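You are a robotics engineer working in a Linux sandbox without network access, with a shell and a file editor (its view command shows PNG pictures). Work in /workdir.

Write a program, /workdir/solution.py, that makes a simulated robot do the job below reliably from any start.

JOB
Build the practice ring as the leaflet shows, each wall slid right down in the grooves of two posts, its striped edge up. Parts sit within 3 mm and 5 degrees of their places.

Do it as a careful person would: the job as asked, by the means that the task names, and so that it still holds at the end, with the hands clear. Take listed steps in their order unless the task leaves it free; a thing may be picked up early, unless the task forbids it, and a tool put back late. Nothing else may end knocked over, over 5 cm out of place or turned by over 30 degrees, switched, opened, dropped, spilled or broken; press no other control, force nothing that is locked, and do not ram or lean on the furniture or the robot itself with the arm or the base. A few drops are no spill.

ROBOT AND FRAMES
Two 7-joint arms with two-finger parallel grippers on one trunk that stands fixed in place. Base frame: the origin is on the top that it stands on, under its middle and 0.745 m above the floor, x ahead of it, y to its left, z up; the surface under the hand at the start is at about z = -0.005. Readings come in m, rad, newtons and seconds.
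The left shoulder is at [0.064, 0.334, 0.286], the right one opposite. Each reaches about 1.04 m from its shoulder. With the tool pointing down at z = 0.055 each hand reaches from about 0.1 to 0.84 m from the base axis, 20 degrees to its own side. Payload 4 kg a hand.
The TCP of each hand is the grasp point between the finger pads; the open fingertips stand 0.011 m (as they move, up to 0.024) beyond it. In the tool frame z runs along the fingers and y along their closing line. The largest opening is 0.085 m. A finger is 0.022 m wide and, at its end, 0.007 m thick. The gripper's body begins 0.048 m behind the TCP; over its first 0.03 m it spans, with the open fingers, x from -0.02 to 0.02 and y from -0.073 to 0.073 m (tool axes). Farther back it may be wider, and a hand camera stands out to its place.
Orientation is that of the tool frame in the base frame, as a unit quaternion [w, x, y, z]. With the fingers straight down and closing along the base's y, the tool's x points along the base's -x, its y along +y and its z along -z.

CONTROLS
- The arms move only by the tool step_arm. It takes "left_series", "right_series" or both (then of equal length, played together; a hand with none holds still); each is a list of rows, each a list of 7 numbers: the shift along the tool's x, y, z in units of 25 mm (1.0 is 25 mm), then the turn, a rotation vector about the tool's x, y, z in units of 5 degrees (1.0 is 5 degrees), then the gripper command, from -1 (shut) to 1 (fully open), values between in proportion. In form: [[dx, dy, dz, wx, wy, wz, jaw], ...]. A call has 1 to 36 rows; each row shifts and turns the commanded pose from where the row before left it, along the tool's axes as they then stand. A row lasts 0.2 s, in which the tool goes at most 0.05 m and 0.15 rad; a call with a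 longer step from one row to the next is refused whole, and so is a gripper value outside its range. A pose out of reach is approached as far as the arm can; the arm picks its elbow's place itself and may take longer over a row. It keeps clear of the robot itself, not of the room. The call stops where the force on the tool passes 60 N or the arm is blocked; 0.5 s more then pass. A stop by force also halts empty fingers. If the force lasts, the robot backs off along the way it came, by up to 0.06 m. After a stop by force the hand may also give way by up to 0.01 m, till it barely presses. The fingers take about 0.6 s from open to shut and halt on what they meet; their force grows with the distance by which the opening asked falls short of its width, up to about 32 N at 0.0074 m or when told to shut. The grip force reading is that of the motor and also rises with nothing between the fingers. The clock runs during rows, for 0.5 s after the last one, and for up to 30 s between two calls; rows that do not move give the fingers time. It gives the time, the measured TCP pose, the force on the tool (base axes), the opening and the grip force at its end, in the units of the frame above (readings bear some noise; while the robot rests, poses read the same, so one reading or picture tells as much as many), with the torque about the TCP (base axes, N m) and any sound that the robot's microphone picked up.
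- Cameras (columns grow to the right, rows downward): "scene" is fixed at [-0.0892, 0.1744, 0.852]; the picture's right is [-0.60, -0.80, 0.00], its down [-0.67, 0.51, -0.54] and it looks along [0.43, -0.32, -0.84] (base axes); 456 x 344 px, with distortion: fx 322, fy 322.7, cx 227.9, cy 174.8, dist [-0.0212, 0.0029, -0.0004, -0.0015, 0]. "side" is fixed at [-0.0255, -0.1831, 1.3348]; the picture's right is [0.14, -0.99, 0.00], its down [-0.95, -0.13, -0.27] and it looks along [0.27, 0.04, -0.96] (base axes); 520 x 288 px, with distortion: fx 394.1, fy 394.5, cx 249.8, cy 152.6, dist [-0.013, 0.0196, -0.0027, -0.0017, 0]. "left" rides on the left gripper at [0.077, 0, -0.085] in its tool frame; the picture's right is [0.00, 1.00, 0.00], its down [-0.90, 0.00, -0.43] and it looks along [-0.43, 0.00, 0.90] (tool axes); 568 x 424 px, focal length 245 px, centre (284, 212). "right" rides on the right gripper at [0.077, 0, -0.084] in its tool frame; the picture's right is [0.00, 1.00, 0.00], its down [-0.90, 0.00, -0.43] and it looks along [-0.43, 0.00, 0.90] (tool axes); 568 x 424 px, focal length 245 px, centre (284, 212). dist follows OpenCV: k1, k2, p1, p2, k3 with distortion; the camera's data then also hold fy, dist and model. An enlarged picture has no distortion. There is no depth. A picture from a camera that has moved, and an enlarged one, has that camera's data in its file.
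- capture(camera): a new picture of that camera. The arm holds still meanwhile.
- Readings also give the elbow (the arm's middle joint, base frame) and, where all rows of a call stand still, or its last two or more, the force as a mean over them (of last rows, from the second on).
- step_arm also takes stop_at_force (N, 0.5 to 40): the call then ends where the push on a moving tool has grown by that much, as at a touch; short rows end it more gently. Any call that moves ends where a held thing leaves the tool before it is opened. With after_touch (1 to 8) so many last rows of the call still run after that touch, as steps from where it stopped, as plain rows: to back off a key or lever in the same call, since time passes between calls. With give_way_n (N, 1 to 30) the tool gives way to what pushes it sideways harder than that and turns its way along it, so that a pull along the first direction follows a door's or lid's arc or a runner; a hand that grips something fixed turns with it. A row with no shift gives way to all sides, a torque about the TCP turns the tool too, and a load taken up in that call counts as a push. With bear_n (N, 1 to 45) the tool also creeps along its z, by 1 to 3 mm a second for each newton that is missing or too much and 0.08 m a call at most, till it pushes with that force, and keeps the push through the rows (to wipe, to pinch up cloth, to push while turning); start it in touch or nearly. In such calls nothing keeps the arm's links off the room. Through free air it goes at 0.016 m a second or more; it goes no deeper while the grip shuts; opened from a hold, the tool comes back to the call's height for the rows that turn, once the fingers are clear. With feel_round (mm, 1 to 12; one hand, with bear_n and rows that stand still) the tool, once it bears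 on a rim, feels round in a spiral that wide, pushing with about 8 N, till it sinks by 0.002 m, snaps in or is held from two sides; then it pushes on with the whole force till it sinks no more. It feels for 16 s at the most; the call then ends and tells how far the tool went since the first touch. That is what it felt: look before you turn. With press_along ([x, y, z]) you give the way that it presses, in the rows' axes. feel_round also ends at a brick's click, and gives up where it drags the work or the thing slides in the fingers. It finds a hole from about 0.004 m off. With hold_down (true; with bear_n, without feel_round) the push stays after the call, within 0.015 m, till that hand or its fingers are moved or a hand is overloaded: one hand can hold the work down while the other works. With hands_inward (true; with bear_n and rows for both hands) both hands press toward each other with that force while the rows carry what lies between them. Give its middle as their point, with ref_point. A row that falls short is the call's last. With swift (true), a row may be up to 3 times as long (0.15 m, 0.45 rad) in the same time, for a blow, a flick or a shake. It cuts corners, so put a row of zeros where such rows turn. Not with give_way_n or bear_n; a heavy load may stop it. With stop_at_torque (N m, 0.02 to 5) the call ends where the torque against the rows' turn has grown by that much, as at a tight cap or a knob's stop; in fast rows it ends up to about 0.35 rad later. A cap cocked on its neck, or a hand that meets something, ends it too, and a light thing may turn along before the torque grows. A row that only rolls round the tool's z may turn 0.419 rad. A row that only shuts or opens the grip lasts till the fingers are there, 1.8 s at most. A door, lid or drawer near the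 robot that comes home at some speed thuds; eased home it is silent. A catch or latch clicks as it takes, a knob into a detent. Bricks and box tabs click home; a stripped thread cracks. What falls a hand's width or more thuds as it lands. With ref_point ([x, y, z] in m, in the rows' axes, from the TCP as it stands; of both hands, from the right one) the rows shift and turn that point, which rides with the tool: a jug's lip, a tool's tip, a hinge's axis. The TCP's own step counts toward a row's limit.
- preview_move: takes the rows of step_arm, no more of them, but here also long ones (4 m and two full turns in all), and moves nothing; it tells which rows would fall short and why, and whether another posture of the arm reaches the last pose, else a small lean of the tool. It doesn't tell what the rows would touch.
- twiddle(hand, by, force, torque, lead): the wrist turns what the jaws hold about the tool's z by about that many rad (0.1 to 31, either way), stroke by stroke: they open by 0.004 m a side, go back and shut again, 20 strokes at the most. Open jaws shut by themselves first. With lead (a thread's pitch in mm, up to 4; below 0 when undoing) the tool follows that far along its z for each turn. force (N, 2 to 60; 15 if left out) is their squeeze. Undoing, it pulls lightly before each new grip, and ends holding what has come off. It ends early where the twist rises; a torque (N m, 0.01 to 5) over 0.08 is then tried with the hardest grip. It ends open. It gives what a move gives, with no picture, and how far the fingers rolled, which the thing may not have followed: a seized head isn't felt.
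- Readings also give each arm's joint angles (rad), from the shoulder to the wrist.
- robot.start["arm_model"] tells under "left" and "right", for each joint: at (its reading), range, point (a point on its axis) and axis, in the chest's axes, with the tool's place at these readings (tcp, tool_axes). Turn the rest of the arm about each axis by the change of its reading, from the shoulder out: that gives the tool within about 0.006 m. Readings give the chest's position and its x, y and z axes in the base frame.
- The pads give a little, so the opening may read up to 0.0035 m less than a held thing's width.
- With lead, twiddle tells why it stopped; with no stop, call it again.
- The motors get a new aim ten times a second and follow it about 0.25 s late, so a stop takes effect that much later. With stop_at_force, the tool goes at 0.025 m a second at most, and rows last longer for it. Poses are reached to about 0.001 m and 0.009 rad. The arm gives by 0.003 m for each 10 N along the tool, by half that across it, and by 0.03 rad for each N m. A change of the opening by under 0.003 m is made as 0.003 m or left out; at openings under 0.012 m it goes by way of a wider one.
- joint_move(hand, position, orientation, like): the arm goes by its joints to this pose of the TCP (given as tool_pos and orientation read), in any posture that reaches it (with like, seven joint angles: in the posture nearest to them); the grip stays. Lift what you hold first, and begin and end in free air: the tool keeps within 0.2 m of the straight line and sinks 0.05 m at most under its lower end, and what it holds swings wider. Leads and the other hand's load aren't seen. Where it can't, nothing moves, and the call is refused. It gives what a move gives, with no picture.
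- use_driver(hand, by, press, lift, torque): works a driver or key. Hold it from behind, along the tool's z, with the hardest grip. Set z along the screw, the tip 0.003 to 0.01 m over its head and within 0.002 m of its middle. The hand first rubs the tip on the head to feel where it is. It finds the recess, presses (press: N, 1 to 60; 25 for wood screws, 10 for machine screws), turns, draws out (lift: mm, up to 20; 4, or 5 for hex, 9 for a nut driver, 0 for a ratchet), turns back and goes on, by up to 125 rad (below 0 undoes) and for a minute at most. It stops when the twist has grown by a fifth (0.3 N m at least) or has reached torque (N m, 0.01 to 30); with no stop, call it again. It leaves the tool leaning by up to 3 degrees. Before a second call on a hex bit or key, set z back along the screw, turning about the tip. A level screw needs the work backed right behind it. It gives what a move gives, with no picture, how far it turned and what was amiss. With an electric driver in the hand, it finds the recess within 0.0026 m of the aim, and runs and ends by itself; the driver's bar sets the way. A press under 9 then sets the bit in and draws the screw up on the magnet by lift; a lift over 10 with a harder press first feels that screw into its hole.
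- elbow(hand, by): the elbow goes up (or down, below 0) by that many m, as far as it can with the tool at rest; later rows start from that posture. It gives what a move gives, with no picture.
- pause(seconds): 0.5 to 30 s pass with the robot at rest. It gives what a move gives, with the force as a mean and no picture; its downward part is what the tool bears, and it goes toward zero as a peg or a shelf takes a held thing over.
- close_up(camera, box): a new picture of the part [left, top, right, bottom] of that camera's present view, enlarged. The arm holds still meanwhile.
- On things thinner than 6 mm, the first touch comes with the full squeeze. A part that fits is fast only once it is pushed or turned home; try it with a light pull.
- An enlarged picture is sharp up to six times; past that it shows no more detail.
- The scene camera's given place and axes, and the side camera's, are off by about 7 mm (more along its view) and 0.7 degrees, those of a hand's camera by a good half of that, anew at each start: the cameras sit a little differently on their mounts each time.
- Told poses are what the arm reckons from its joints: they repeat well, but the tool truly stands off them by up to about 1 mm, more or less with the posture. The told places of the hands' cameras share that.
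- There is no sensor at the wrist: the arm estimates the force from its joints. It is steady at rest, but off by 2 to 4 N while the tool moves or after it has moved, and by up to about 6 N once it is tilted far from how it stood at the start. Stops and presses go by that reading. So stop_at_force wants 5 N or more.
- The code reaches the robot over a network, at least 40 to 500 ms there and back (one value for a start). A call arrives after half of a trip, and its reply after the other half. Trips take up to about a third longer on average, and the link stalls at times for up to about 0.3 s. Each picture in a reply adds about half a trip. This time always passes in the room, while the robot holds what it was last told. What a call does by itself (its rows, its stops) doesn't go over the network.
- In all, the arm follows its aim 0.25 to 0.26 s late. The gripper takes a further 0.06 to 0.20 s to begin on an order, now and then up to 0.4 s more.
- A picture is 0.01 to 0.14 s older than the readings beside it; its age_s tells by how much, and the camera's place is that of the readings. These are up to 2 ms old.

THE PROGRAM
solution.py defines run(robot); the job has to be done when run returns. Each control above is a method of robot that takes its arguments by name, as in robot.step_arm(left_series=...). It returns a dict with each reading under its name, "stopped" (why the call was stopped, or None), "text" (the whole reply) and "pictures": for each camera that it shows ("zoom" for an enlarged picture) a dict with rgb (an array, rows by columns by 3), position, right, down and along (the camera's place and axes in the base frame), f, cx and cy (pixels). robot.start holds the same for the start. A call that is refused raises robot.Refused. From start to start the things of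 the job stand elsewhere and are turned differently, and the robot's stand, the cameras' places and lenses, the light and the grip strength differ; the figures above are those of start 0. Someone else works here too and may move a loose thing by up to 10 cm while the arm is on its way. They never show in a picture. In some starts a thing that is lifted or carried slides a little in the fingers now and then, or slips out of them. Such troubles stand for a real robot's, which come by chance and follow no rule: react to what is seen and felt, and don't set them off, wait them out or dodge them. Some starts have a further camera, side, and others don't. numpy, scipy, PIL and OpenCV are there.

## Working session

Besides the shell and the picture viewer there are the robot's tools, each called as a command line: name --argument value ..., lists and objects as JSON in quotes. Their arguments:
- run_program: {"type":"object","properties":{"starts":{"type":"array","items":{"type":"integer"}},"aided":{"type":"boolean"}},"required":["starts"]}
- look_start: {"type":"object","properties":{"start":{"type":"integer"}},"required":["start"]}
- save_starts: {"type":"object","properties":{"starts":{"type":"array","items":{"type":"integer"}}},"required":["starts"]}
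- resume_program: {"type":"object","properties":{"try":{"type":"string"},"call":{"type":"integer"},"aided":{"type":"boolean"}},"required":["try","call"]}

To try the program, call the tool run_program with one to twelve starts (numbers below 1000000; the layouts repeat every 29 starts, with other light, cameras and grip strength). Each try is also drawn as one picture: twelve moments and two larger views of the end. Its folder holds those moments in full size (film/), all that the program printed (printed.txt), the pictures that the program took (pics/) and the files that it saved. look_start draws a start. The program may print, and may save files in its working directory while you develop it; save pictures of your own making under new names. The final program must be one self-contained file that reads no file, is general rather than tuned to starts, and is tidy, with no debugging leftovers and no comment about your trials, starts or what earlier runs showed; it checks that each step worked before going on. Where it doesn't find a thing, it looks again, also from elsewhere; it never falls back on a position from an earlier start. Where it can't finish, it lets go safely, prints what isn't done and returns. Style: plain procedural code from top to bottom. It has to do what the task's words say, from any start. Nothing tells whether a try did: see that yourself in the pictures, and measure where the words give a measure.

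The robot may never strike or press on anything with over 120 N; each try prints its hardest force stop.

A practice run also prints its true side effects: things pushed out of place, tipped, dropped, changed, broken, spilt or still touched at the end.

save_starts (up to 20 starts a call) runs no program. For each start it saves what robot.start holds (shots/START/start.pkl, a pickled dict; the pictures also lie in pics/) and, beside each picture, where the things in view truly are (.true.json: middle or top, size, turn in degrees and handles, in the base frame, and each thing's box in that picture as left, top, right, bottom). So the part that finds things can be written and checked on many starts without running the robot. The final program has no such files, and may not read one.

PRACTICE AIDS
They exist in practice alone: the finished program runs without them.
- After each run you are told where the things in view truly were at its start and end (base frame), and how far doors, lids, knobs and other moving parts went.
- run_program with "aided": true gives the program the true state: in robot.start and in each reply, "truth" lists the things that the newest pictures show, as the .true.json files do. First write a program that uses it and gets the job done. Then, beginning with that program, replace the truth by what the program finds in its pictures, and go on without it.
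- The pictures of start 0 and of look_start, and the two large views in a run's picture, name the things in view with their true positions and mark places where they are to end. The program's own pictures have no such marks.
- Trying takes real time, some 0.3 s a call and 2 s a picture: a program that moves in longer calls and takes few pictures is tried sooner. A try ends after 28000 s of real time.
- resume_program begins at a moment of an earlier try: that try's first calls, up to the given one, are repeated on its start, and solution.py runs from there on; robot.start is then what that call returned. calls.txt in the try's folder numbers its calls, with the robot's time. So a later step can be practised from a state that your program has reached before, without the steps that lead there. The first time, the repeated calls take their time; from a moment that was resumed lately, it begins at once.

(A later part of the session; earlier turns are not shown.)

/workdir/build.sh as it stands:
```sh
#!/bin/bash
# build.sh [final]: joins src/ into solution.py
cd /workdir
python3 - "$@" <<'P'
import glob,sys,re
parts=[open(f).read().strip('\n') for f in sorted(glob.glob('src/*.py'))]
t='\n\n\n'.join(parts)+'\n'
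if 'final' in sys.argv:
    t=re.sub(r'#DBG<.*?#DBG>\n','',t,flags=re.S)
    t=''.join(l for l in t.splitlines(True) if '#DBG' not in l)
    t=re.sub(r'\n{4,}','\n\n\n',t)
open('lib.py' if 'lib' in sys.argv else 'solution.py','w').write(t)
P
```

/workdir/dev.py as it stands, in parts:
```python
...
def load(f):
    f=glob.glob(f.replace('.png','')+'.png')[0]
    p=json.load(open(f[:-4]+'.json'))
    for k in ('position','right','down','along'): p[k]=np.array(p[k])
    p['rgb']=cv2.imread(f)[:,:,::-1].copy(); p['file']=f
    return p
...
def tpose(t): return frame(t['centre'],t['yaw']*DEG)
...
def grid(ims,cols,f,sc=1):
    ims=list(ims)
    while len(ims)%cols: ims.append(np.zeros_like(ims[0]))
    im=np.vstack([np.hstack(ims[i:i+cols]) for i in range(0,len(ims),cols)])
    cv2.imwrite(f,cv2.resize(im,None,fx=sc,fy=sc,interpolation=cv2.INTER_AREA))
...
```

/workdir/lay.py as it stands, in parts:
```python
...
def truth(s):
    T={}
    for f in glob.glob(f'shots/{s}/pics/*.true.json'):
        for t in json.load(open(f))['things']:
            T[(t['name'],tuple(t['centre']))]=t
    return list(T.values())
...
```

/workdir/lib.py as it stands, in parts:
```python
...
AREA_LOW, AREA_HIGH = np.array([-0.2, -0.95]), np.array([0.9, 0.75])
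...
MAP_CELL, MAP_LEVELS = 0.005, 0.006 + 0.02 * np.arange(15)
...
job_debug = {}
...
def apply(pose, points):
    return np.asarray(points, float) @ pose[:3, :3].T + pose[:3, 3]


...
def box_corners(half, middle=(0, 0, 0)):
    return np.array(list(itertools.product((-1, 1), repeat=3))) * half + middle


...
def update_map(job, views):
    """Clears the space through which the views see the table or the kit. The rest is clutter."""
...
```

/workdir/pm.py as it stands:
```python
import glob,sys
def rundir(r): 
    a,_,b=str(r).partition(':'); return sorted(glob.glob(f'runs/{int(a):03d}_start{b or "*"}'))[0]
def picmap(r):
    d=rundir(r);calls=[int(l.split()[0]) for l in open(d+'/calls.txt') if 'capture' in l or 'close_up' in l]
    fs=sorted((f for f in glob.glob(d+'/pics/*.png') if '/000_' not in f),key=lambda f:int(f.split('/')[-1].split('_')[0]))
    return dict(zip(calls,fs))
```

```bash
cd /workdir && cat src/40* && cat m.py && ls runs/015_start0/pics | awk -F_ '$1>=495 && $1<=600' | tr '\n' ' ' && sed -n 515,545p runs/015_start0/calls.txt | cut -c1-200
```

```text
# ---------------------------------------------------------------- the board

def board_edges():
    """The edges of the board's print."""
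    edges = [square_edges(np.array([x * 1.0024, y * 1.0024 - 0.0001, 0]), 0.0134, DARK, GREY) for x, y in SOCKETS]
    edges += [square_edges(np.array([0, -0.0278, 0]), 0.02755, DARK, GREY),
              square_edges(np.array([0, -0.0278, 0]), 0.02392, RED, DARK),
              square_edges(np.array([-0.0613, -0.04915, 0]), 0.01876, BLUE, GREY),
              square_edges(np.zeros(3), BOARD_HALF - 0.05 * MM, GREY, WOOD, 8 * MM)]
    for x, y in np.sign(SOCKETS[1:]):
        corner = np.array([x, y, 0]) * 0.08897
        angles = np.arctan2(-y, -x) + np.linspace(-39, 39, 18) * DEG
        edges += [arc_edge(corner, 0.03318, angles, YELLOW, RED), arc_edge(corner, 0.03748, angles, RED, GREY),
                  line_edge(corner, corner - [0, 0.033 * y, 0], (x, 0, 0), YELLOW, GREY),
                  line_edge(corner, corner - [0.033 * x, 0, 0], (0, y, 0), YELLOW, GREY)]
    return np.vstack(edges)


def board_colours(points):
    """The colours of the board's print at points of its frame."""
    def square(middle, half):
        return np.abs(points[..., :2] - middle).max(axis=-1) < half

    colours = np.zeros(points.shape[:-1] + (3,), np.float32) + WOOD
    colours[square((0, 0), BOARD_HALF)] = GREY
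    for socket in SOCKETS[1:]:
        distance = norm(points[..., :2] - 0.89 * np.array(socket), axis=-1)
        colours[square((0, 0), 0.089) & (distance < 0.0375)] = RED
        colours[square((0, 0), 0.089) & (distance < 0.033)] = YELLOW
    for socket in SOCKETS:
        colours[square(socket, 0.0134)] = DARK
    colours[square((0, -0.028), 0.0275)] = DARK
    colours[square((0, -0.028), 0.024)] = RED
    colours[square((0, -0.028), 0.021) & (abs(abs(points[..., 0]) - abs(points[..., 1] + 0.028)) < 0.0035)] = GREY
    colours[square((-0.061, -0.049), 0.019)] = BLUE
    return colours


def spot_board(view, height):
    """The best match of the board's print anywhere in the view."""
    cell = 0.005
    grid = ground_grid(AREA_LOW, AREA_HIGH, cell, height)
    where = pixels(view, grid)
    seen = sample(view["open"], where)[..., None]
    weights = np.float32([1, 1, 0.4])
    plan = (sample(view["hues"], where) * seen + hues(GREY) * (1 - seen)) * weights
    plan = cv2.GaussianBlur(plan.astype(np.float32), (0, 0), 1)
    plan -= cv2.GaussianBlur(plan, (0, 0), 8)
    patch = ground_grid((-0.14, -0.14), (0.141, 0.141), cell, 0)
    best = (-1, None)
    for yaw in np.arange(0, 360, 5) * DEG:
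        print_ = cv2.GaussianBlur(hues(board_colours(apply(frame(yaw=-yaw), patch))) * weights, (0, 0), 1)
        print_ -= cv2.GaussianBlur(print_, (0, 0), 8)
        energy = cv2.matchTemplate(plan ** 2, np.ones_like(print_), cv2.TM_CCORR)
        match = cv2.matchTemplate(plan, print_, cv2.TM_CCORR) / (energy + np.sum(print_ ** 2))
        row, column = np.unravel_index(match.argmax(), match.shape)
        if match[row, column] > best[0]:
            best = (match[row, column], frame(grid[row + len(patch) // 2, column + len(patch) // 2], yaw))
    return best[1]


def fit_board(view, guess, rough=False, lean=0.01):
    """The board's pose in one view, or None where its print doesn't match."""
    edges = board_edges()
    reaches = np.array([9, 6, 4, 2, 1, 0.7] if rough else [2.5, 1.2, 0.7]) * MM
    pose, share = fit_edges([view], guess, lambda *_: edges, reaches, np.array([0.01, 0.01, 0.005, lean, lean, 0.05]))
    job_debug["board share"] = share  #DBG
    return pose if share > 0.5 else None


def calibrate_on_board(views, boards):
    """The camera's mounting error and the board's pose that make the views agree."""
    in_camera = [inv(view["pose"]) @ board for view, board in zip(views, boards)]
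    level = frame(boards[-1][:3, 3], yaw_of(boards[-1]))

    def misses(guess):
        board, error = level @ from_vector(guess[:6]), from_vector(guess[6:])
        each = [to_vector(inv(board) @ view["told"] @ error @ seen) / [2e-4, 2e-4, 3e-4, 1.2e-3, 1.2e-3, 6e-4]
                for view, seen in zip(views, in_camera)]
        return np.concatenate(each + [guess[3:5] / 0.003, guess[6:9] / 0.004, guess[9:] / 0.008])

    best = least_squares(misses, np.zeros(12), x_scale=1e-3)
    return from_vector(best.x[6:]), level @ from_vector(best.x[:6]), np.abs(best.fun[:-8]).max()


def colour_cast(views, board):
    """How this camera's hues differ from the typical ones, judged by the board's grey."""
    points = ground_grid((-0.12, -0.12), (0.12, 0.12), 0.006, 0).reshape(-1, 3)
    points = apply(board, points[np.all(board_colours(points) == GREY, axis=1)])
    values = [hues(sample(view["rgb"], pixels(view, points)))[sample(view["open"], pixels(view, points)) > 0.99]
              for view in views]
    return np.median(np.vstack(values), axis=0) - hues(GREY)
# m.py run[:start] cols scale call... : pictures by call number, with recorded fits drawn when 'd' is given
from dev import *
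from pm import *
import pickle,os
r,cols,sc=sys.argv[1],int(sys.argv[2]),float(sys.argv[3]);ims=[];dr='d' in sys.argv
for n in sys.argv[4:]:
    if n=='d': continue
    if ':' in n: r=n;continue
    M=picmap(r);n=max(k for k in M if k<=int(n));im=cv2.imread(M[n])
    if dr:
        F=[f for f in pickle.load(open(rundir(r)+'/fits.pkl','rb')) if f['views'][-1]['call']==n]
        if F: f=max(F,key=lambda f:f['share']);im=draw(thaw(f['views'][-1],M),f['kind'],f['pose'])
    im=im[::-1,::-1].copy();cv2.putText(im,f'{r} {n}',(3,20),0,0.7,(0,255,0),2);ims.append(im)
grid(ims,cols,'v/a.png',sc)
495_right.json 495_right.png 496_right.json 496_right.png 507_right.json 507_right.png 508_zoom.json 508_zoom.png 512_zoom.json 512_zoom.png 516_right.json 516_right.png 518_right.json 518_right.png 527_zoom.json 527_zoom.png 528_right.json 528_right.png 533_zoom.json 533_zoom.png 534_right.json 534_right.png 538_zoom.json 538_zoom.png 539_right.json 539_right.png 543_zoom.json 543_zoom.png 544_right.json 544_right.png 548_right.json 548_right.png 554_right.json 554_right.png 559_right.json 559_right.png 567_right.json 567_right.png 515 813.1 s step_arm
516 814.5 s joint_move
517 816.0 s joint_move
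518 819.6 s joint_move
519 823.2 s joint_move
520 825.1 s joint_move
521 827.1 s joint_move
522 829.0 s joint_move
523 831.0 s step_arm
524 832.8 s step_arm
525 833.6 s step_arm
526 834.5 s step_arm
527 836.4 s joint_move
528 838.2 s joint_move
529 840.1 s joint_move
530 843.7 s joint_move
531 846.0 s joint_move
532 848.3 s joint_move
533 849.2 s step_arm
534 850.6 s step_arm
535 852.1 s joint_move
536 853.7 s joint_move
537 855.2 s joint_move
538 858.4 s joint_move
539 860.1 s joint_move
540 861.8 s joint_move
541 863.5 s joint_move
542 865.1 s step_arm
543 866.8 s step_arm
544 867.7 s step_arm
545 869.9 s joint_move
```

View /workdir/start0/pics/000_scene.png

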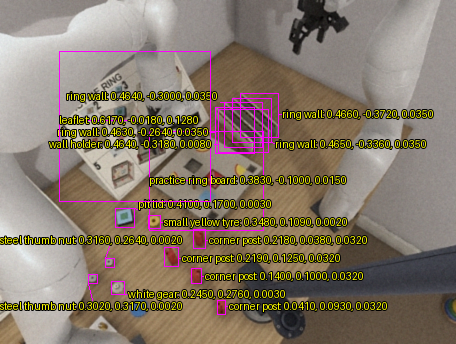

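```bash
cd /workdir && cat dev.py pm.py t9.py; cat src/30*; ls runs/015_start0/
```

```text
import json,glob,cv2,numpy as np
np.set_printoptions(suppress=True,linewidth=200,precision=4)
def load(f):
    f=glob.glob(f.replace('.png','')+'.png')[0]
    p=json.load(open(f[:-4]+'.json'))
    for k in ('position','right','down','along'): p[k]=np.array(p[k])
    p['rgb']=cv2.imread(f)[:,:,::-1].copy(); p['file']=f
    return p
import lib
from lib import *
def fakejob(w=0.085):
    a=np.arctan2(0.4302,0.9027);M=frame((0.0773,0,-0.0858));M[:3,:3]=np.array([[0,1,0],[-np.cos(a),0,-np.sin(a)],[-np.sin(a),0,np.cos(a)]]).T
    return {'mount':{h:M for h in HANDS},'camera error':{h:np.eye(4) for h in HANDS},'cast':{h:np.zeros(3,np.float32) for h in HANDS},'calibrated':set(),'reading':{h+'_grip_width':w for h in HANDS}}
from lay import truth
def tpose(t): return frame(t['centre'],t['yaw']*DEG)
def bgr(v): return np.clip(v['rgb'][:,:,::-1],0,255).astype(np.uint8).copy()
def grid(ims,cols,f,sc=1):
    ims=list(ims)
    while len(ims)%cols: ims.append(np.zeros_like(ims[0]))
    im=np.vstack([np.hstack(ims[i:i+cols]) for i in range(0,len(ims),cols)])
    cv2.imwrite(f,cv2.resize(im,None,fx=sc,fy=sc,interpolation=cv2.INTER_AREA))
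def draw(v,kind,pose,im=None,col=(0,255,0)):
    im=bgr(v) if im is None else im
    e=part_edges(kind,v,pose) if kind!='board' else board_edges()
    w=pixels(v,apply(pose,e[:,:3]));ok=sample(v['open'],w)>.99
    for p,o in zip(w,ok):
        if abs(p).max()<5000: cv2.circle(im,tuple((p*16).round().astype(int).tolist()),14,col if o else (255,0,255),-1,cv2.LINE_AA,4)
    return im
def thaw(v,M):
    v=dict(v);v['rgb']=cv2.imread(M[v['call']])[:,:,::-1].astype(np.float32);v['open']=cv2.imdecode(v['open'],0).astype(np.float32)
    v['hues']=hues(cv2.GaussianBlur(v['rgb'],(0,0),.7))-v['cast'];return v
import glob,sys
def rundir(r): 
    a,_,b=str(r).partition(':'); return sorted(glob.glob(f'runs/{int(a):03d}_start{b or "*"}'))[0]
def picmap(r):
    d=rundir(r);calls=[int(l.split()[0]) for l in open(d+'/calls.txt') if 'capture' in l or 'close_up' in l]
    fs=sorted((f for f in glob.glob(d+'/pics/*.png') if '/000_' not in f),key=lambda f:int(f.split('/')[-1].split('_')[0]))
    return dict(zip(calls,fs))
from dev import *
from pm import *
import pickle
ims=[]
for r in sys.argv[1:]:
    job=pickle.load(open(rundir(r)+'/job.pkl','rb'));update_map(job,[])
    im=cv2.applyColorMap(lib.job_debug['clutter']*15,cv2.COLORMAP_JET);im[lib.job_debug['clutter']==16]=90
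    for t in truth(int(r.split(':')[1])%29): cv2.polylines(im,[cv2.convexHull(((apply(tpose(t),box_corners(np.array(t['size'])/2))[:,:2]-AREA_LOW)/MAP_CELL)[:,::-1].round().astype(np.int32))],True,(255,255,255))
    ims.append(im[::-1,::-1])
grid(ims,4,'v/a.png')
# ---------------------------------------------------------------- pictures

def box_corners(half, middle=(0, 0, 0)):
    return np.array(list(itertools.product((-1, 1), repeat=3))) * half + middle


def box_points(middle, half, spacing):
    """Points all over a box's surface."""
    axes = [np.linspace(-size, size, int(np.ceil(2 * size / spacing)) + 1) for size in half]
    points = np.stack(np.meshgrid(*axes), -1).reshape(-1, 3)
    return points[np.any(abs(points) > np.array(half) - 1e-9, axis=1)] + middle


def fingertip(opening):
    """How far the fingertips stand beyond the TCP."""
    return np.sqrt(0.057 ** 2 - (opening / 2 - 0.006) ** 2) - 0.0342


def finger_boxes(opening):
    """The fingers and their links as (middle, half size) in the tool frame."""
    tip, inner = fingertip(opening), opening / 2
    boxes = [((0, 0, -0.063), (0.02, 0.073, 0.015))]
    for width, outer, near, far in ((0.011, inner + 0.008, tip - 0.012, tip),
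                                    (0.011, inner + 0.016, tip - 0.037, tip - 0.012),
                                    (0.02, min(inner + 0.04, 0.075), tip - 0.052, tip - 0.037),
                                    (0.02, min(inner + 0.06, 0.08), -0.05, tip - 0.052)):
        for side in (-1, 1):
            boxes.append(((0, side * (inner + outer) / 2, (near + far) / 2),
                          (width, (outer - inner) / 2, (far - near) / 2)))
    return boxes


def pixels(view, points):
    local = (np.asarray(points, float) - view["pose"][:3, 3]) @ view["pose"][:3, :3]
    return local[..., :2] / np.maximum(local[..., 2:], 0.002) * view["f"] + view["centre"]


def sample(image, where, outside=0.0):
    """The image's values at pixel places, which may come in an array of any shape."""
    flat = np.clip(where.reshape(-1, 2), -9, 9999).astype(np.float32)
    grid = np.vstack([flat, np.zeros((-len(flat) % 512 or 512, 2), np.float32)]).reshape(-1, 512, 2)
    values = cv2.remap(image, grid, None, cv2.INTER_LINEAR, borderValue=(outside,) * 3)
    return values.reshape(-1, *image.shape[2:])[:len(flat)].reshape(where.shape[:-1] + image.shape[2:])


def silhouette(view, solids, grow=0.0):
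    """A mask of the convex solids (arrays of corners), grown by an angle of view."""
    mask = np.zeros(view["rgb"].shape[:2], np.uint8)
    for corners in solids:
        hull = cv2.convexHull(np.clip(pixels(view, corners) * 16, -3e5, 3e5).round().astype(np.int32))
        cv2.fillConvexPoly(mask, hull, 1, shift=4)
        if grow:
            cv2.polylines(mask, [hull], True, 1, int(2 * grow * view["f"]) + 1, shift=4)
    return mask.astype(np.float32)


def hues(rgb):
    """Log ratios red to green and green to blue, and log brightness."""
    logs = np.log(np.asarray(rgb, np.float32) + 4)
    return np.stack([logs[..., 0] - logs[..., 1], logs[..., 1] - logs[..., 2], logs.mean(axis=-1)], -1)


def make_view(job, hand, picture):
    """A hand camera's picture with its corrected pose and a mask of what the fingers leave free."""
    told = frame(picture["position"])
    axes = np.column_stack([picture["right"], picture["down"], picture["along"]])
    told[:3, :3] = Rotation.from_matrix(axes).as_matrix()
    view = {"hand": hand, "rgb": np.asarray(picture["rgb"], np.float32), "f": picture["f"],
            "centre": np.array([picture["cx"], picture["cy"]]) - 0.5,
            "told": told, "pose": told @ job["camera error"][hand], "tool": told @ inv(job["mount"][hand])}
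    view["hues"] = hues(cv2.GaussianBlur(view["rgb"], (0, 0), 0.7)) - job["cast"][hand]
    fingers = [apply(view["tool"], box_corners(half, middle)) for middle, half in finger_boxes(opening_now(job, hand))]
    view["open"] = 1 - silhouette(view, fingers, 0.012 if hand in job["calibrated"] else 0.06)
    view["call"], view["cast"] = job.get("calls", [0])[0], job["cast"][hand]  #DBG
    return view


def look(job, hand):
    return make_view(job, hand, job["robot"].capture(camera=hand)["pictures"][hand])


def look_closely(job, hand, points, margin=8):
    """An enlarged picture of the part of the hand's view that holds these points."""
    whole = dict(job["lens"][hand], pose=tool_now(job, hand) @ job["mount"][hand] @ job["camera error"][hand])
    where = np.clip(pixels(whole, points), 0, PICTURE_SIZE)
    share = np.clip(np.max((np.ptp(where, axis=0) + 2 * margin) / PICTURE_SIZE), 1 / 6, 1)
    if share > 0.85:
        return look(job, hand)
    size = share * PICTURE_SIZE
    corner = np.clip((where.min(axis=0) + where.max(axis=0) - size) / 2, 0, PICTURE_SIZE - size)
    box = [int(round(value)) for value in (*corner, *corner + size)]
    return make_view(job, hand, job["robot"].close_up(camera=hand, box=box)["pictures"]["zoom"])


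def ramp(values, low, high):
    return np.clip((values - low) / (high - low), 0, 1)


def ground_grid(low, high, cell, height):
    """Points of a level grid, x down the rows and y along them."""
    x, y = np.meshgrid(np.arange(low[0], high[0], cell), np.arange(low[1], high[1], cell), indexing="ij")
    return np.dstack([x, y, np.full_like(x, height)])


# ---------------------------------------------------------------- fitting models to edges
# An edge model has a row for each sample: place, direction along, direction out, colour change.

def line_edge(start, end, out, inside, outside, spacing=2 * MM, trim=0.12):
    start, end = np.asarray(start, float), np.asarray(end, float)
    shares = np.linspace(trim, 1 - trim, max(3, int(norm(end - start) / spacing)))[:, None]
    rest = np.r_[unit(end - start), out, unit(np.subtract(outside, inside))]
    return np.hstack([start + shares * (end - start), np.tile(rest, (len(shares), 1))])


def square_edges(middle, half, inside, outside, spacing=2 * MM):
    return np.vstack([line_edge(middle + half * (out - along), middle + half * (out + along), out, inside, outside, spacing)
                      for out, along in zip(SIDES, np.roll(SIDES, 1, axis=0))])


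def arc_edge(middle, radius, angles, inside, outside):
    out = np.column_stack([np.cos(angles), np.sin(angles), 0 * angles])
    change = np.tile(unit(np.subtract(outside, inside)), (len(out), 1))
    return np.hstack([middle + radius * out, np.cross(UP, out), out, change])


def find_edges(view, pose, edges, reach):
    """Looks across each sample, up to reach pixels, for the colour change that it stands for."""
    where = pixels(view, apply(pose, edges[:, :3]))
    along = unit(pixels(view, apply(pose, edges[:, :3] + 1e-4 * edges[:, 3:6])) - where)
    across = along[:, ::-1] * [-1, 1]
    out = pixels(view, apply(pose, edges[:, :3] + 1e-4 * edges[:, 6:9])) - where
    across *= np.where(np.sum(across * out, axis=1) < 0, -1, 1)[:, None]
    steps = np.arange(-reach - 2, reach + 2.01, 0.5)
    lines = where[:, None] + across[:, None] * steps[:, None]
    colours = sum(sample(view["rgb"], lines + k * along[:, None]) for k in (-1.5, 0, 1.5)) / 3
    each, change, weight = np.arange(len(edges)), edges[:, 9:], 1 - 0.3 * (steps / reach) ** 2
    if "tint" in view:
        # The edge lies where the part's own tint ends, whatever colour lies beyond.
        tint = sum(sample(view["tint"], lines + k * along[:, None]) for k in (-1.5, 0, 1.5)) / 3
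        fall = -gaussian_filter1d(tint, 2, axis=1, order=1) * (np.roll(tint, 4, axis=1) > 0.22)
        best = np.argmax((fall * weight)[:, 4:-4], axis=1) + 4
        change = unit(colours[each, best + 3] - colours[each, best - 3]) * (fall[each, best, None] > 0.02)
        weight = abs(steps - steps[best, None]) < 1.6
    slope = 2 * gaussian_filter1d(np.einsum("nsc,nc->ns", colours, change), 1.6, axis=1, order=1)
    best = np.argmax((slope * weight)[:, 4:-4], axis=1) + 4
    before, peak, after = (slope[each, best + k] for k in (-1, 0, 1))
    offset = steps[best] + np.clip(0.25 * (before - after) / np.minimum(before - 2 * peak + after, -1e-6), -1, 1)
    seen = sample(view["open"], lines[:, ::3]).min(axis=1) > 0.99
    return where + across * offset[:, None], across, seen, seen & (peak > 3)


def fit_edges(views, pose, model, reaches, slack):
    """Refines a pose so that the model's edges meet the pictures'.

    model(view, pose) gives the edges, reaches are the search widths in turn, and slack says how
    far each of the six coordinates may be off. Returns the pose and the share of edges met.
    """
    change, met, count = np.zeros(6), 0, 0
    for reach in reaches:
        found, count = [], 0
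        for view in views:
            now = pose @ from_vector(change * slack)
            edges = model(view, now)
            width = max(2.0, reach * view["f"] / norm(now[:3, 3] - view["pose"][:3, 3]))
            where, across, seen, good = find_edges(view, now, edges, width)
            found.append((view, edges[good, :3], where[good], across[good] / (width / 5)))
            count += seen.sum()
        if sum(len(item[1]) for item in found) < 12:
            return pose, 0.0

        def misses(guess):
            moved = pose @ from_vector(guess * slack)
            return np.concatenate([np.sum((pixels(view, apply(moved, points)) - where) * across, axis=1)
                                   for view, points, where, across in found])

        for _ in range(8):
            miss = misses(change)
            slopes = np.column_stack([(misses(change + 1e-3 * axis) - miss) / 1e-3 for axis in np.eye(6)])
            weighted = slopes.T / (1 + miss ** 2) / 4
            change -= np.linalg.solve(weighted @ slopes + np.eye(6), weighted @ miss + change)
        met = np.sum(np.abs(misses(change)) < 2)
    return pose @ from_vector(change * slack), met / max(count, 40)
calls.txt
drop471.pkl
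drop684.pkl
film
film.png
fits.pkl
job.pkl
log.txt
pics
printed.txt
solution.py
```

```bash
cd /workdir && grep -n capture runs/015_start0/calls.txt | awk -F'[: ]' '$2>=493 && $2<=600{print $2}' | tr '\n' ' '; python3 m.py 015:0 3 0.7 $(grep capture runs/015_start0/calls.txt | awk '$1>=493 && $1<=600{print $1}' | head -9)
```

```text
496 501 506 514 600 
```

```bash
cd /workdir && cat > t18.py <<'E'
from dev import *
from pm import *
import pickle
ims=[]
for f in sys.argv[1:]:
    r,_,n=f.partition('@')
    job=pickle.load(open(rundir(r)+('/drop%s.pkl'%n if n else '/job.pkl'),'rb'));update_map(job,[])
    for c in (lib.job_debug['clutter'],job['clutter']):
        im=cv2.applyColorMap(c*15,cv2.COLORMAP_JET);im[c==16]=90
        for t in truth(int(r.split(':')[1])%29): cv2.polylines(im,[cv2.convexHull(((apply(tpose(t),box_corners(np.array(t['size'])/2))[:,:2]-AREA_LOW)/MAP_CELL)[:,::-1].round().astype(np.int32))],True,(255,255,255))
        ims.append(im[::-1,::-1])
grid(ims,4,'v/b.png',1.0)
E
./build.sh lib; python3 t18.py 015:0@471 015:0; awk '$1>=600' runs/015_start0/log.txt | cut -c1-170 | head -90
```

```text
 600  973.2 inspect wall left 1 0.957 [438.3 -265.1 50.68 1.46 0.36 9]
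 605  976.2 inspect wall left 2 0.989 [438.3 -265.1 50.74 1.46 0.36 9]
 611  983.2 inspect wall left 3 0.992 [438.4 -265.1 50.44 1.46 0.34 8.97]
 611  983.2 fallen wall [0.67, 0.58, 0.55, 0.93, 0.93, 0.83]
 611  983.2 PLAN wall wall 2 right 0.375 [465.3 -372 36.1 0.01 0.04 1.41] [12 -0 25 180 -0 0]
 620 1009.9 sight wall 1.000 [0.05 0.25 0.58 0 0 0.03]
 623 1013.5 sight wall 1.000 [-0.03 -0.01 0.14 -0 -0 -0.04]
 624 1015.0 gripped 0.004 0.004 [-0.9 0.1 0.5 -0.06 0.02 0.15]
 625 1015.0 sight wall 1.000 [-0.06 0.24 0.66 -0 -0.03 0.02]
 631 1021.4 board 0.929 [1.76 -14.43 0.49 0.21 -0.23 0.22]
 632 1026.1 bring [100 -0 91] off [0.14 0.07 -0.17 0.03 0.23 -0.23] [-1 -1 -0.7 0.22 -0.06 0.12]
 633 1028.3 bring [100 -0 84.5] off [0.4 0.22 0.33 0.03 0.23 -0.23] [-1.3 -1.3 -0.7 0.14 -0.11 0.1]
 634 1034.1 bring [100 -0 26] off [0.09 0.16 2.38 0 -0 -0.23] [-2.6 -0.2 4.4 0.02 -0.29 0.06]
 641 1044.7 board 1.000 [-0.05 0.32 -0.66 -0.28 0.07 -0.05]
 642 1044.7 misfit wall 2 0.720 [-0.41 0 -0.28 0 -0.33 0]
 642 1044.7 PLAN wall wall 4 right 0.287 [438.4 -265.1 50.44 1.46 0.34 8.97] [12 -0 25 180 -0 0]
 646 1059.9 sight wall 0.956 [-0.77 0.38 0.21 -0 -0 0.03]
 649 1063.0 sight wall 0.906 [0.06 -0.14 0.16 0 -0 -0]
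 650 1064.5 gripped 0.004 0.004 [-1.7 -1.4 -0.2 0.18 -0.15 0.08]
 651 1064.5 sight wall 1.000 [0.06 0.12 0.35 -0 -0.01 -0]
 659 1074.9 board 0.861 [0.36 -0.03 0.27 0.26 0.06 0.05]
 660 1079.8 bring [-100 0 91] off [0.31 -0.15 0.18 -0.26 0.04 -0.05] [-0.6 -0.8 -0.1 0.05 -0.01 0.14]
 661 1081.9 bring [-100 0 84.5] off [0.06 0.03 0.47 -0.26 0.04 -0.05] [-0.2 -0.3 0.2 0.04 0.07 0.09]
 662 1087.7 bring [-100 0 26] off [-0.1 0.11 2.45 -0.28 -0.07 -0.05] [-2.4 -1.4 4.1 0.18 -0.19 0.16]
 668 1096.5 board 1.000 [0.01 0.35 -0.13 -0.15 -0.07 -0.02]
 669 1096.5 misfit wall 4 0.863 [0.55 0 0.33 0 0.03 0]
 669 1096.5 PLAN wall wall 3 right 2.963 [463.2 -300.2 36.66 0 0.04 1.4] [12 -0 25 180 -0 0]
 674 1108.2 sight wall 1.000 [0.12 0.15 0.17 0 -0 0]
 677 1111.8 sight wall 1.000 [0.18 0.28 0.22 0 -0 0.01]
 678 1113.3 gripped 0.004 0.004 [-1.2 -1.3 -0.7 0.21 -0.05 -0.04]
 679 1113.3 sight wall 1.000 [0.12 0.47 0.58 -0.01 -0.02 0.02]
 684 1123.5 LOST wall [0.477 -0.213 0.33]
 706 1163.5 noted wall [492 -280 36.05 0 0 54]
 706 1163.5 noted wall [700 286 36.05 0 0 51]
 711 1170.9 inspect wall right 1 0.151 [497.3 -272.6 36.05 0 0 54.13]
 718 1182.7 short left swing stopped (left hand): the force on the tool passed its limit at 81 N (the readings are from
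 721 1186.4 short left the force on the tool passed its limit at 76 N (the readings are from after the stop) [-47.58 -34.54 98.68 4.62 -12.58 -3.67]
 727 1200.3 short left swing stopped (left hand): the force on the tool passed its limit at 65 N (the readings are from
 736 1216.0 short right the force on the tool passed its limit at 60 N (the readings are from after the stop) [-30 -0.11 28.29 0.2 0.15 0.05]
 740 1224.0 short right the arm was blocked (hand on something outside) [-27.62 -2.36 35.55 0.16 0.57 0.78]
 743 1230.4 short right the force on the tool passed its limit at 61 N (the readings are from after the stop) [-32.86 14.12 50.96 -5.72 -1.91 -0.96]
 746 1236.5 short right the force on the tool passed its limit at 60 N (the readings are from after the stop) [-31.95 12.66 50.64 -5.92 -1.93 -1.27]
 750 1245.3 short right the arm was blocked (hand on something outside) [-24.72 2.15 25.84 0.46 2.36 0.8]
 754 1252.1 short right the force on the tool passed its limit at 349 N (the readings are from after the stop) [-2.67 -0.29 7.99 1.16 2.3 0.77]
 762 1265.5 short left swing stopped (left hand): the force on the tool passed its limit at 116 N (the readings are fro
 770 1278.0 short right swing stopped (right hand): the force on the tool passed its limit at 104 N (the readings are fr
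 777 1290.2 short left swing stopped (left hand): the force on the tool passed its limit at 76 N (the readings are from
 781 1297.1 short left the force on the tool passed its limit at 64 N (the readings are from after the stop) [-23.99 -8.99 27.83 4.41 4.51 3.15]
 784 1302.7 short left None [-4.52 -3.4 9.84 1.32 0.63 0.41]
 785 1304.5 short left None [6.41 -0.8 -8.5 -1.3 -0.73 -0.37]
 787 1307.2 short left swing stopped (left hand): the force on the tool passed its limit at 60 N (the readings are from
 790 1310.6 short left the force on the tool passed its limit at 64 N (the readings are from after the stop) [-37.98 -17.97 118.8 3.06 -6.99 0.6]
 796 1324.2 short left swing stopped (left hand): the force on the tool passed its limit at 63 N (the readings are from
 796 1324.2 fallen wall [1.0, 0.98, 0.98, 0.98]
 796 1324.2 noted wall [474.6 -272 24.09 -48.83 95.58 -94.15]
 797 1328.5 short left None [0.67 -0.71 0.23 2.41 1.71 1.9]
 816 1352.7 inspect wall left 3 0.899 [466.1 -278.6 24.37 -49.63 94.23 -93.22]
 816 1352.7 fallen wall [1.0, 0.98, 0.98, 0.98]
 816 1352.7 PLAN wall None pass right 7.841 [466.1 -278.6 24.37 -49.63 94.23 -93.22] [75 -11 0 0 127 127]
 827 1383.9 sight wall 0.775 [0.24 -0.66 -1.01 0.01 -0 -0.01]
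 830 1388.3 sight wall 0.770 [0.36 0.53 -0.12 0.02 -0.02 -0.01]
 831 1390.1 gripped 0.056 0.056 [-0.1 0.3 0.8 0.07 0.04 0.15]
 832 1390.1 sight wall 0.776 [0.33 1.21 -0.55 0.31 -0.12 -0.12]
 833 1393.4 PLAN pass wall 3 left 4.745 [280 -120 151.1 -44.77 0 -0.03]
 845 1421.3 sight wall 0.868 [0.4 1.21 0.88 0.21 0.03 -0.19]
 848 1427.0 gripped 0.004 0.004 [0 -1.1 0.6 -0.07 -0.2 0]
 851 1430.7 sight wall 1.000 [0.03 -0.24 -0.64 -0.46 -0.06 0.1]
 858 1445.4 refused left [0.297 -0.136 0.372] [-0.796 0.218 0 1.668 -0.674 0.953 2.333]
 858 1445.4 no way left [0.452 -0.264 0.101] [-0.99 1.254 0 0.338 0.003 1.557 2.126]
 858 1445.4 no way left [0.475 -0.264 0.101] [-0.959 1.346 0 0.127 -0.004 1.661 -0.986]
 858 1445.4 no way left [0.453 -0.336 0.101] [-1.039 1.367 0 0.097 0.003 1.686 2.077]
 858 1445.4 no way left [0.477 -0.336 0.102] [-1.011 1.368 0 0.096 -0.003 1.671 -1.036]
 862 1478.5 short left None [0.86 -7.36 -5.68 0.3 0.06 0.17]
 891 1525.8 inspect wall left 3 0.162 [260.9 -118.1 101.3 -57.1 7.79 10.42]
 911 1549.9 noted wall [630 506 36.05 0 0 48]
 915 1566.2 short left swing stopped (left hand): the arm was blocked (hand on something outside); the commanded pose i
 919 1572.6 short left None [-5.12 7.47 11.3 -2.5 -0.94 -0.5]
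 920 1574.7 short left None [2.45 0.66 -13.43 2.57 1.18 0.47]
 929 1585.8 inspect wall left 1 0.000 [630 506 36.05 0 0 48]
 929 1585.8 fallen wall [0.88, 0.82, 0.95, 0.95, 0.95]
 929 1585.8 noted wall [306.5 -113.3 53.15 -10.3 -116.9 -106.9]
 951 1617.6 inspect wall left 3 0.866 [306.8 -113.3 52.78 -10.11 -117.5 -106.3]
 951 1617.6 fallen wall [0.88, 0.82, 0.95, 0.95, 0.95]
 951 1617.6 PLAN wall None pass right 7.381 [306.8 -113.3 52.78 -10.11 -117.5 -106.3] [-25 11 -0 -0 127 -127]
 963 1659.7 sight wall 0.786 [0.27 1.39 0.2 -0.24 0.01 0.1]
 966 1663.5 sight wall 0.724 [0.04 -0.64 -0.24 -0.62 0 0.06]
 967 1665.8 gripped 0.056 0.056 [-2.8 0.3 1.6 0.15 -0.37 0.13]
 968 1665.8 sight wall 0.760 [0.36 -0.7 0.07 -0.19 0.22 0.36]
 969 1668.5 PLAN pass wall 3 left 5.378 [360 -120 152.1 5.46 64.96 159.6]
 981 1690.0 sight wall 0.846 [1.46 -0.92 0.95 0.14 0.08 0.1]
```

View /workdir/v/a.png

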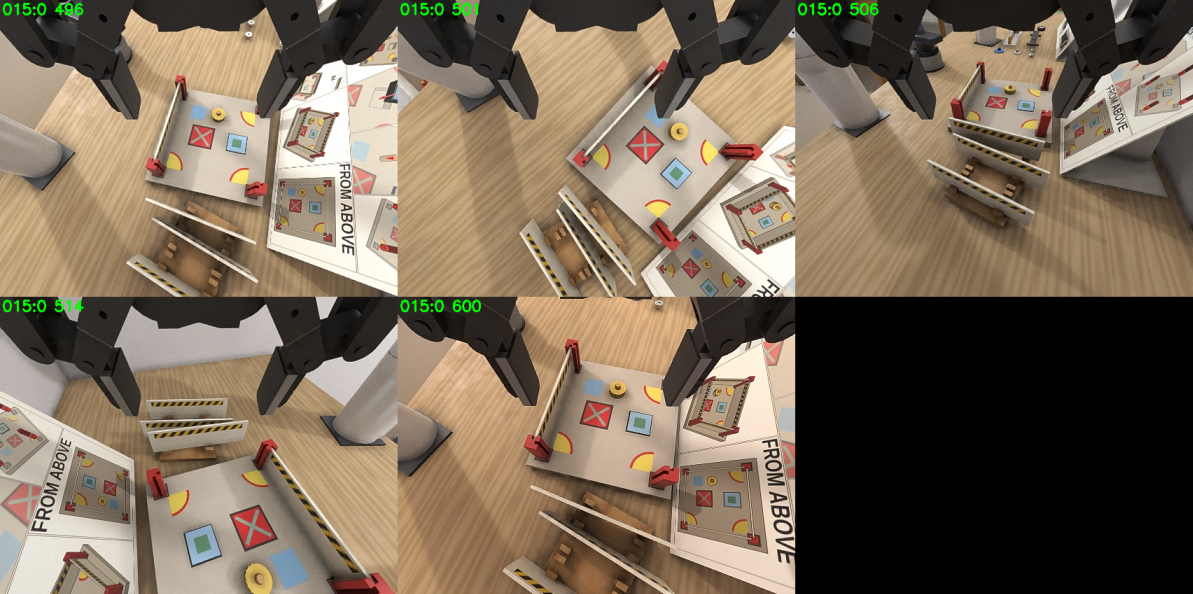

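View /workdir/v/b.png

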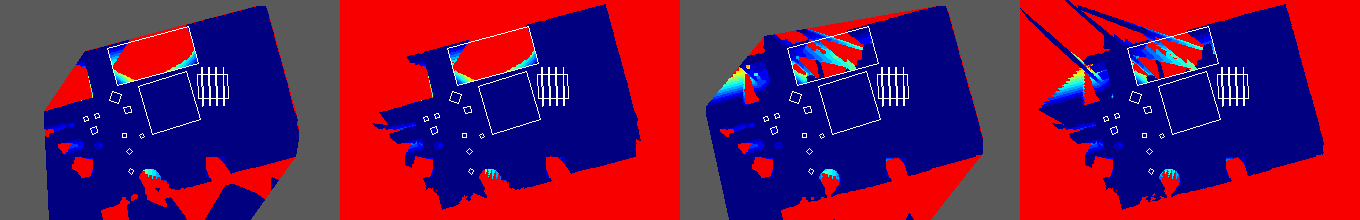

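```bash
cd /workdir && sed -n 849,862p runs/015_start0/calls.txt | cut -c1-300; cat runs/015_start0/printed.txt | head -20; awk '$1>=240 && $1<=300' runs/015_start5/log.txt | cut -c1-170; cat src/55*
```

```text
849 1428.3 s step_arm
850 1430.7 s step_arm
851 1430.8 s capture
852 1431.6 s step_arm
853 1434.6 s joint_move
854 1437.5 s joint_move
855 1440.4 s joint_move
856 1441.4 s step_arm
857 1445.4 s step_arm
858 1455.2 s step_arm
859 1463.0 s step_arm
860 1470.8 s step_arm
861 1478.5 s step_arm
862 1479.7 s step_arm
The ring is built.
 244  337.7 held 0.970 [-0.22 0.03 -0.25 -0.09 -0.35 0]
 246  337.7 board 0.661 [0.18 -0.44 -0.09 -0.11 -0.13 90.05]
 248  355.1 bring [-100 100 40] off [-0.18 -0.3 0.08 0.04 -0.29 -0.35] [-0.1 1.7 -0.9 -0.18 -0.14 0.02]
 249  357.3 bring [-100 100 33.5] off [-0.03 0.28 -0.02 0.04 -0.29 -0.35] [-0.5 1.6 -0.7 -0.14 -0.19 0]
 250  359.6 bring [-100 100 21] off [-0.72 0.17 0.68 0.04 -0.29 -0.35] [-0.7 1.7 0.8 -0.24 -0.16 0.07]
 254  362.8 board 0.969 [0.55 -0.24 -0.53 0.01 -0.17 -89.99]
 255  362.8 misfit post 4 0.000 [-0 -0 0 0 -0 0]
 262  382.4 board 0.966 [-0.34 0.02 0.11 -0.07 0.05 -0.03]
 263  382.4 misfit post 4 0.000 [0 0 0 -0 -0 0]
 268  392.5 board 0.918 [0.09 -0.47 0.55 -0.08 0.1 -0.02]
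 269  392.5 misfit post 4 0.000 [0 0 0 -0 0 -0]
 274  400.4 board 0.958 [-0.06 0.33 -0.54 0.03 -0.09 0.02]
 275  400.4 misfit post 4 0.000 [0 0 -0 -0 0 0]
 281  405.7 inspect post right 1 0.000 [582.1 -444.9 39.81 0.18 -0.13 134.6]
# ---------------------------------------------------------------- measuring a part

def outline_edges(half, eye, change, spacings, rounding=0.0):
    """The outline of a box with rounded edges, as seen from the eye (in the box's frame)."""
    edges = []
    for axis, signs in itertools.product(range(3), itertools.product((-1.0, 1.0), repeat=2)):
        corner, along = np.insert(signs, axis, 0), np.eye(3)[axis]
        if np.sum(corner * eye > half) == 1:
            out = unit(np.cross(along, corner * half - eye))
            out *= np.sign(out @ corner)
            middle = corner * (half - rounding) + rounding * out
            edges.append(line_edge(middle - along * half, middle + along * half, out, 0, change, spacings[axis], 0.08))
    return np.vstack(edges)


def part_edges(kind, view, pose):
    """The edges of a part that this view can show."""
    half, eye = HALF[kind], apply(inv(pose), view["pose"][:3, 3])
    top = np.copysign(half[2], eye[2]) * UP
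    if kind == "lid" and unit(eye)[2] > 0.25:
        return np.vstack([square_edges(top, 0.02057, BLUE, DARK), square_edges(top, 0.01035, GREEN, BLUE)])
    if kind == "lid":
        return outline_edges(half, eye, (1, 1, 1), np.full(3, 2 * MM))
    if kind == "tyre":
        angles = np.arange(0, 360, 9) * DEG
        hole, rim = arc_edge(top, TYRE_HOLE, angles, 0, (1, 1, 0)), arc_edge(top, half[0], angles, (3, 3, -6.5), 0)
        rim[rim[:, 6:9] @ eye > half[0], 2] *= -1
        return np.vstack([hole[hole[:, 6:9] @ unit(eye) < 0.15], rim])
    if kind == "post":
        edges = outline_edges(half - 0.05 * MM, eye, (-3, 8, 5), np.array([0.8, 0.8, 2]) * MM, 0.6 * MM)
        return edges[abs(edges[:, :2]).min(axis=1) > 3.5 * MM]
    edges = outline_edges(half, eye, (-1, -2, -3), np.array([3, 0.4, 3]) * MM, 0.2 * MM)
    if abs(pose[2, 2]) > 0.95:
        edges = edges[(edges[:, 2] * pose[2, 2] > 0.01) | (abs(edges[:, 4]) > 0.5)]
    if abs(eye[1]) < 0.25 * abs(eye[2]):
        return edges
    corners = np.array([(x * BAND_HALF, np.copysign(half[1], eye[1]), z)
                        for x, z in ((-1, BAND_LOW), (1, BAND_LOW), (1, BAND_HIGH), (-1, BAND_HIGH))])
    return np.vstack([edges] + [line_edge(start, end, np.cross([0, 1, 0], unit(end - start)), 0, (0, 0, 1), 3 * MM)
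                                for start, end in zip(corners, np.roll(corners, -1, axis=0))])


def symmetric(kind):
    """Turns that leave the part's outline as it is."""
    return [frame(yaw=k * np.pi / 2) @ turn(x=flip) for flip in (0, np.pi) for k in range(0, 4, 2 if kind == "wall" else 1)]


def fit_part(views, kind, guess, reach, slack):
    """The part's pose near the guess and the share of its edges that the views bear out."""
    finest = 0.7 * MM if len(views) == 1 else 1.5 * MM
    reaches = [width for width in np.array([12, 6, 3, 1.5, 0.7]) * MM if finest <= width <= reach] + [finest]
    if kind == "post":
        views = [dict(view, tint=np.minimum(redness(view), 0.8)) for view in views]
    if kind == "tyre":
        slack = slack * [1, 1, 1, 1, 1, 0]
    found = fit_edges(views, guess, lambda view, pose: part_edges(kind, view, pose), reaches, slack)  #DBG
    record(views, kind=kind, guess=guess, reach=reach, slack=slack, pose=found[0], share=found[1])  #DBG
    return found  #DBG
    return fit_edges(views, guess, lambda view, pose: part_edges(kind, view, pose), reaches, slack)


def resting_slack(pose):
    """How far a part that keeps its tilt may be off, in its own axes."""
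    upright = pose[2, :3] ** 2
    return np.r_[4 * MM * (1 - upright) + 0.6 * MM, 0.2 * upright + 0.001]


def fit_held(view, kind, in_hand, may_have_slid):
    """Where a part sits in the fingers, or None if it isn't seen."""
    closing = in_hand[1, :3] ** 2
    slack = np.r_[3 * MM * (1 - closing) + 0.2 * MM, 0.004 * closing + 0.003]
    best, best_score = None, 0.45
    for tip, drop in itertools.product((0, -5, 5, -10, 10, -16, 16), (0, 4, -4, 8, 12, -8, 16, 20, 24, -12)):
        guess = shift(z=-drop * MM) @ view["tool"] @ turn(y=tip * DEG) @ in_hand
        pose, share = fit_part([view], kind, guess, 3 * MM, slack)
        moved = to_vector(inv(view["tool"] @ in_hand) @ pose)
        score = share - min(0.05, 15 * norm(moved[:3])) - 0.6 * norm(moved[3:])
        if score > best_score + 0.02:
            best, best_score = inv(view["tool"]) @ pose, score
            job_debug["held"] = (round(float(share), 2), mmdeg(inv(in_hand) @ best))  #DBG
        stayed = best_score > 0.65 and norm(best[:3, 3] - in_hand[:3, 3]) < 0.5 * MM
        if not may_have_slid or best_score > 0.9 or (stayed and drop < -8):
            break
    return best


def shows_stripes(view, pose):
    """Whether the brightness swings along a wall's band as the stripes make it."""
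    eye = apply(inv(pose), view["pose"][:3, 3])
    band = [(x, np.copysign(HALF["wall"][1], eye[1]), (BAND_LOW + BAND_HIGH) / 2)
            for x in np.linspace(-BAND_HALF, BAND_HALF, 80, endpoint=False)]
    where = pixels(view, apply(pose, band))
    light, seen = sample(view["hues"], where)[:, 2], sample(view["open"], where) > 0.99
    if seen.sum() < 30 or abs(eye[1]) < 0.25 * abs(eye[2]):
        return False
    return abs(np.fft.rfft((light - light[seen].mean()) * seen)[STRIPES]) > 0.1 * seen.sum()


def unevenness(view, pose, middle, along, across, normal):
    """How much a groove-sized patch differs from the face beside it, or None if it is hidden."""
    sight = unit(apply(inv(pose), view["pose"][:3, 3]) - middle)
    steps = np.array([-2, -1, 0, 1, 2, -6.5, -5, 5, 6.5]) * MM
    points = middle + steps[:, None, None] * across + np.linspace(-2, 2, 5)[:, None] * MM * along
    where = pixels(view, apply(pose, points))
    if sight @ normal < 0.3 or sample(view["open"], where).min() < 0.99:
        return None
    values = sample(view["hues"], where).mean(axis=1)
    return norm(values[:5] - np.median(values[5:], axis=0), axis=1).mean()


def orient_post(views, pose):
    """Turns a fitted post so that its grooves lie where the views show them. None if unclear."""
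    sites = []
    for out, end in itertools.product(SIDES, (-1, 1)):
        across = np.cross(UP, out)
        sites += [(0.0073 * out + 0.037 * end * UP, out, across, end * UP), (0.01 * out + 0.031 * end * UP, UP, across, out),
                  (0.01 * out + 0.01 * end * UP, UP, across, out)]
    seen = [(site[0], unevenness(view, pose, *site)) for view in views for site in sites]
    seen = [(middle, np.clip(np.log(value / 0.1 + 1e-6), -1, 1)) for middle, value in seen if value is not None]
    job_debug["sites"] = [((m * 1000).round().tolist(), round(float(v), 2)) for m, v in seen]  #DBG
    scored = []
    for spin in symmetric("post"):
        grooved = [max(x, y) > 0.005 and z > -0.023 for x, y, z in (apply(inv(spin), middle) for middle, _ in seen)]
        scored.append((sum(value for (_, value), yes in zip(seen, grooved) if yes), pose @ spin))
    scored.sort(key=lambda item: -item[0])
    job_debug["grooves"] = [round(float(s), 2) for s, _ in scored]  #DBG
    return scored[0][1] if scored[0][0] - scored[1][0] > 0.7 else None
```

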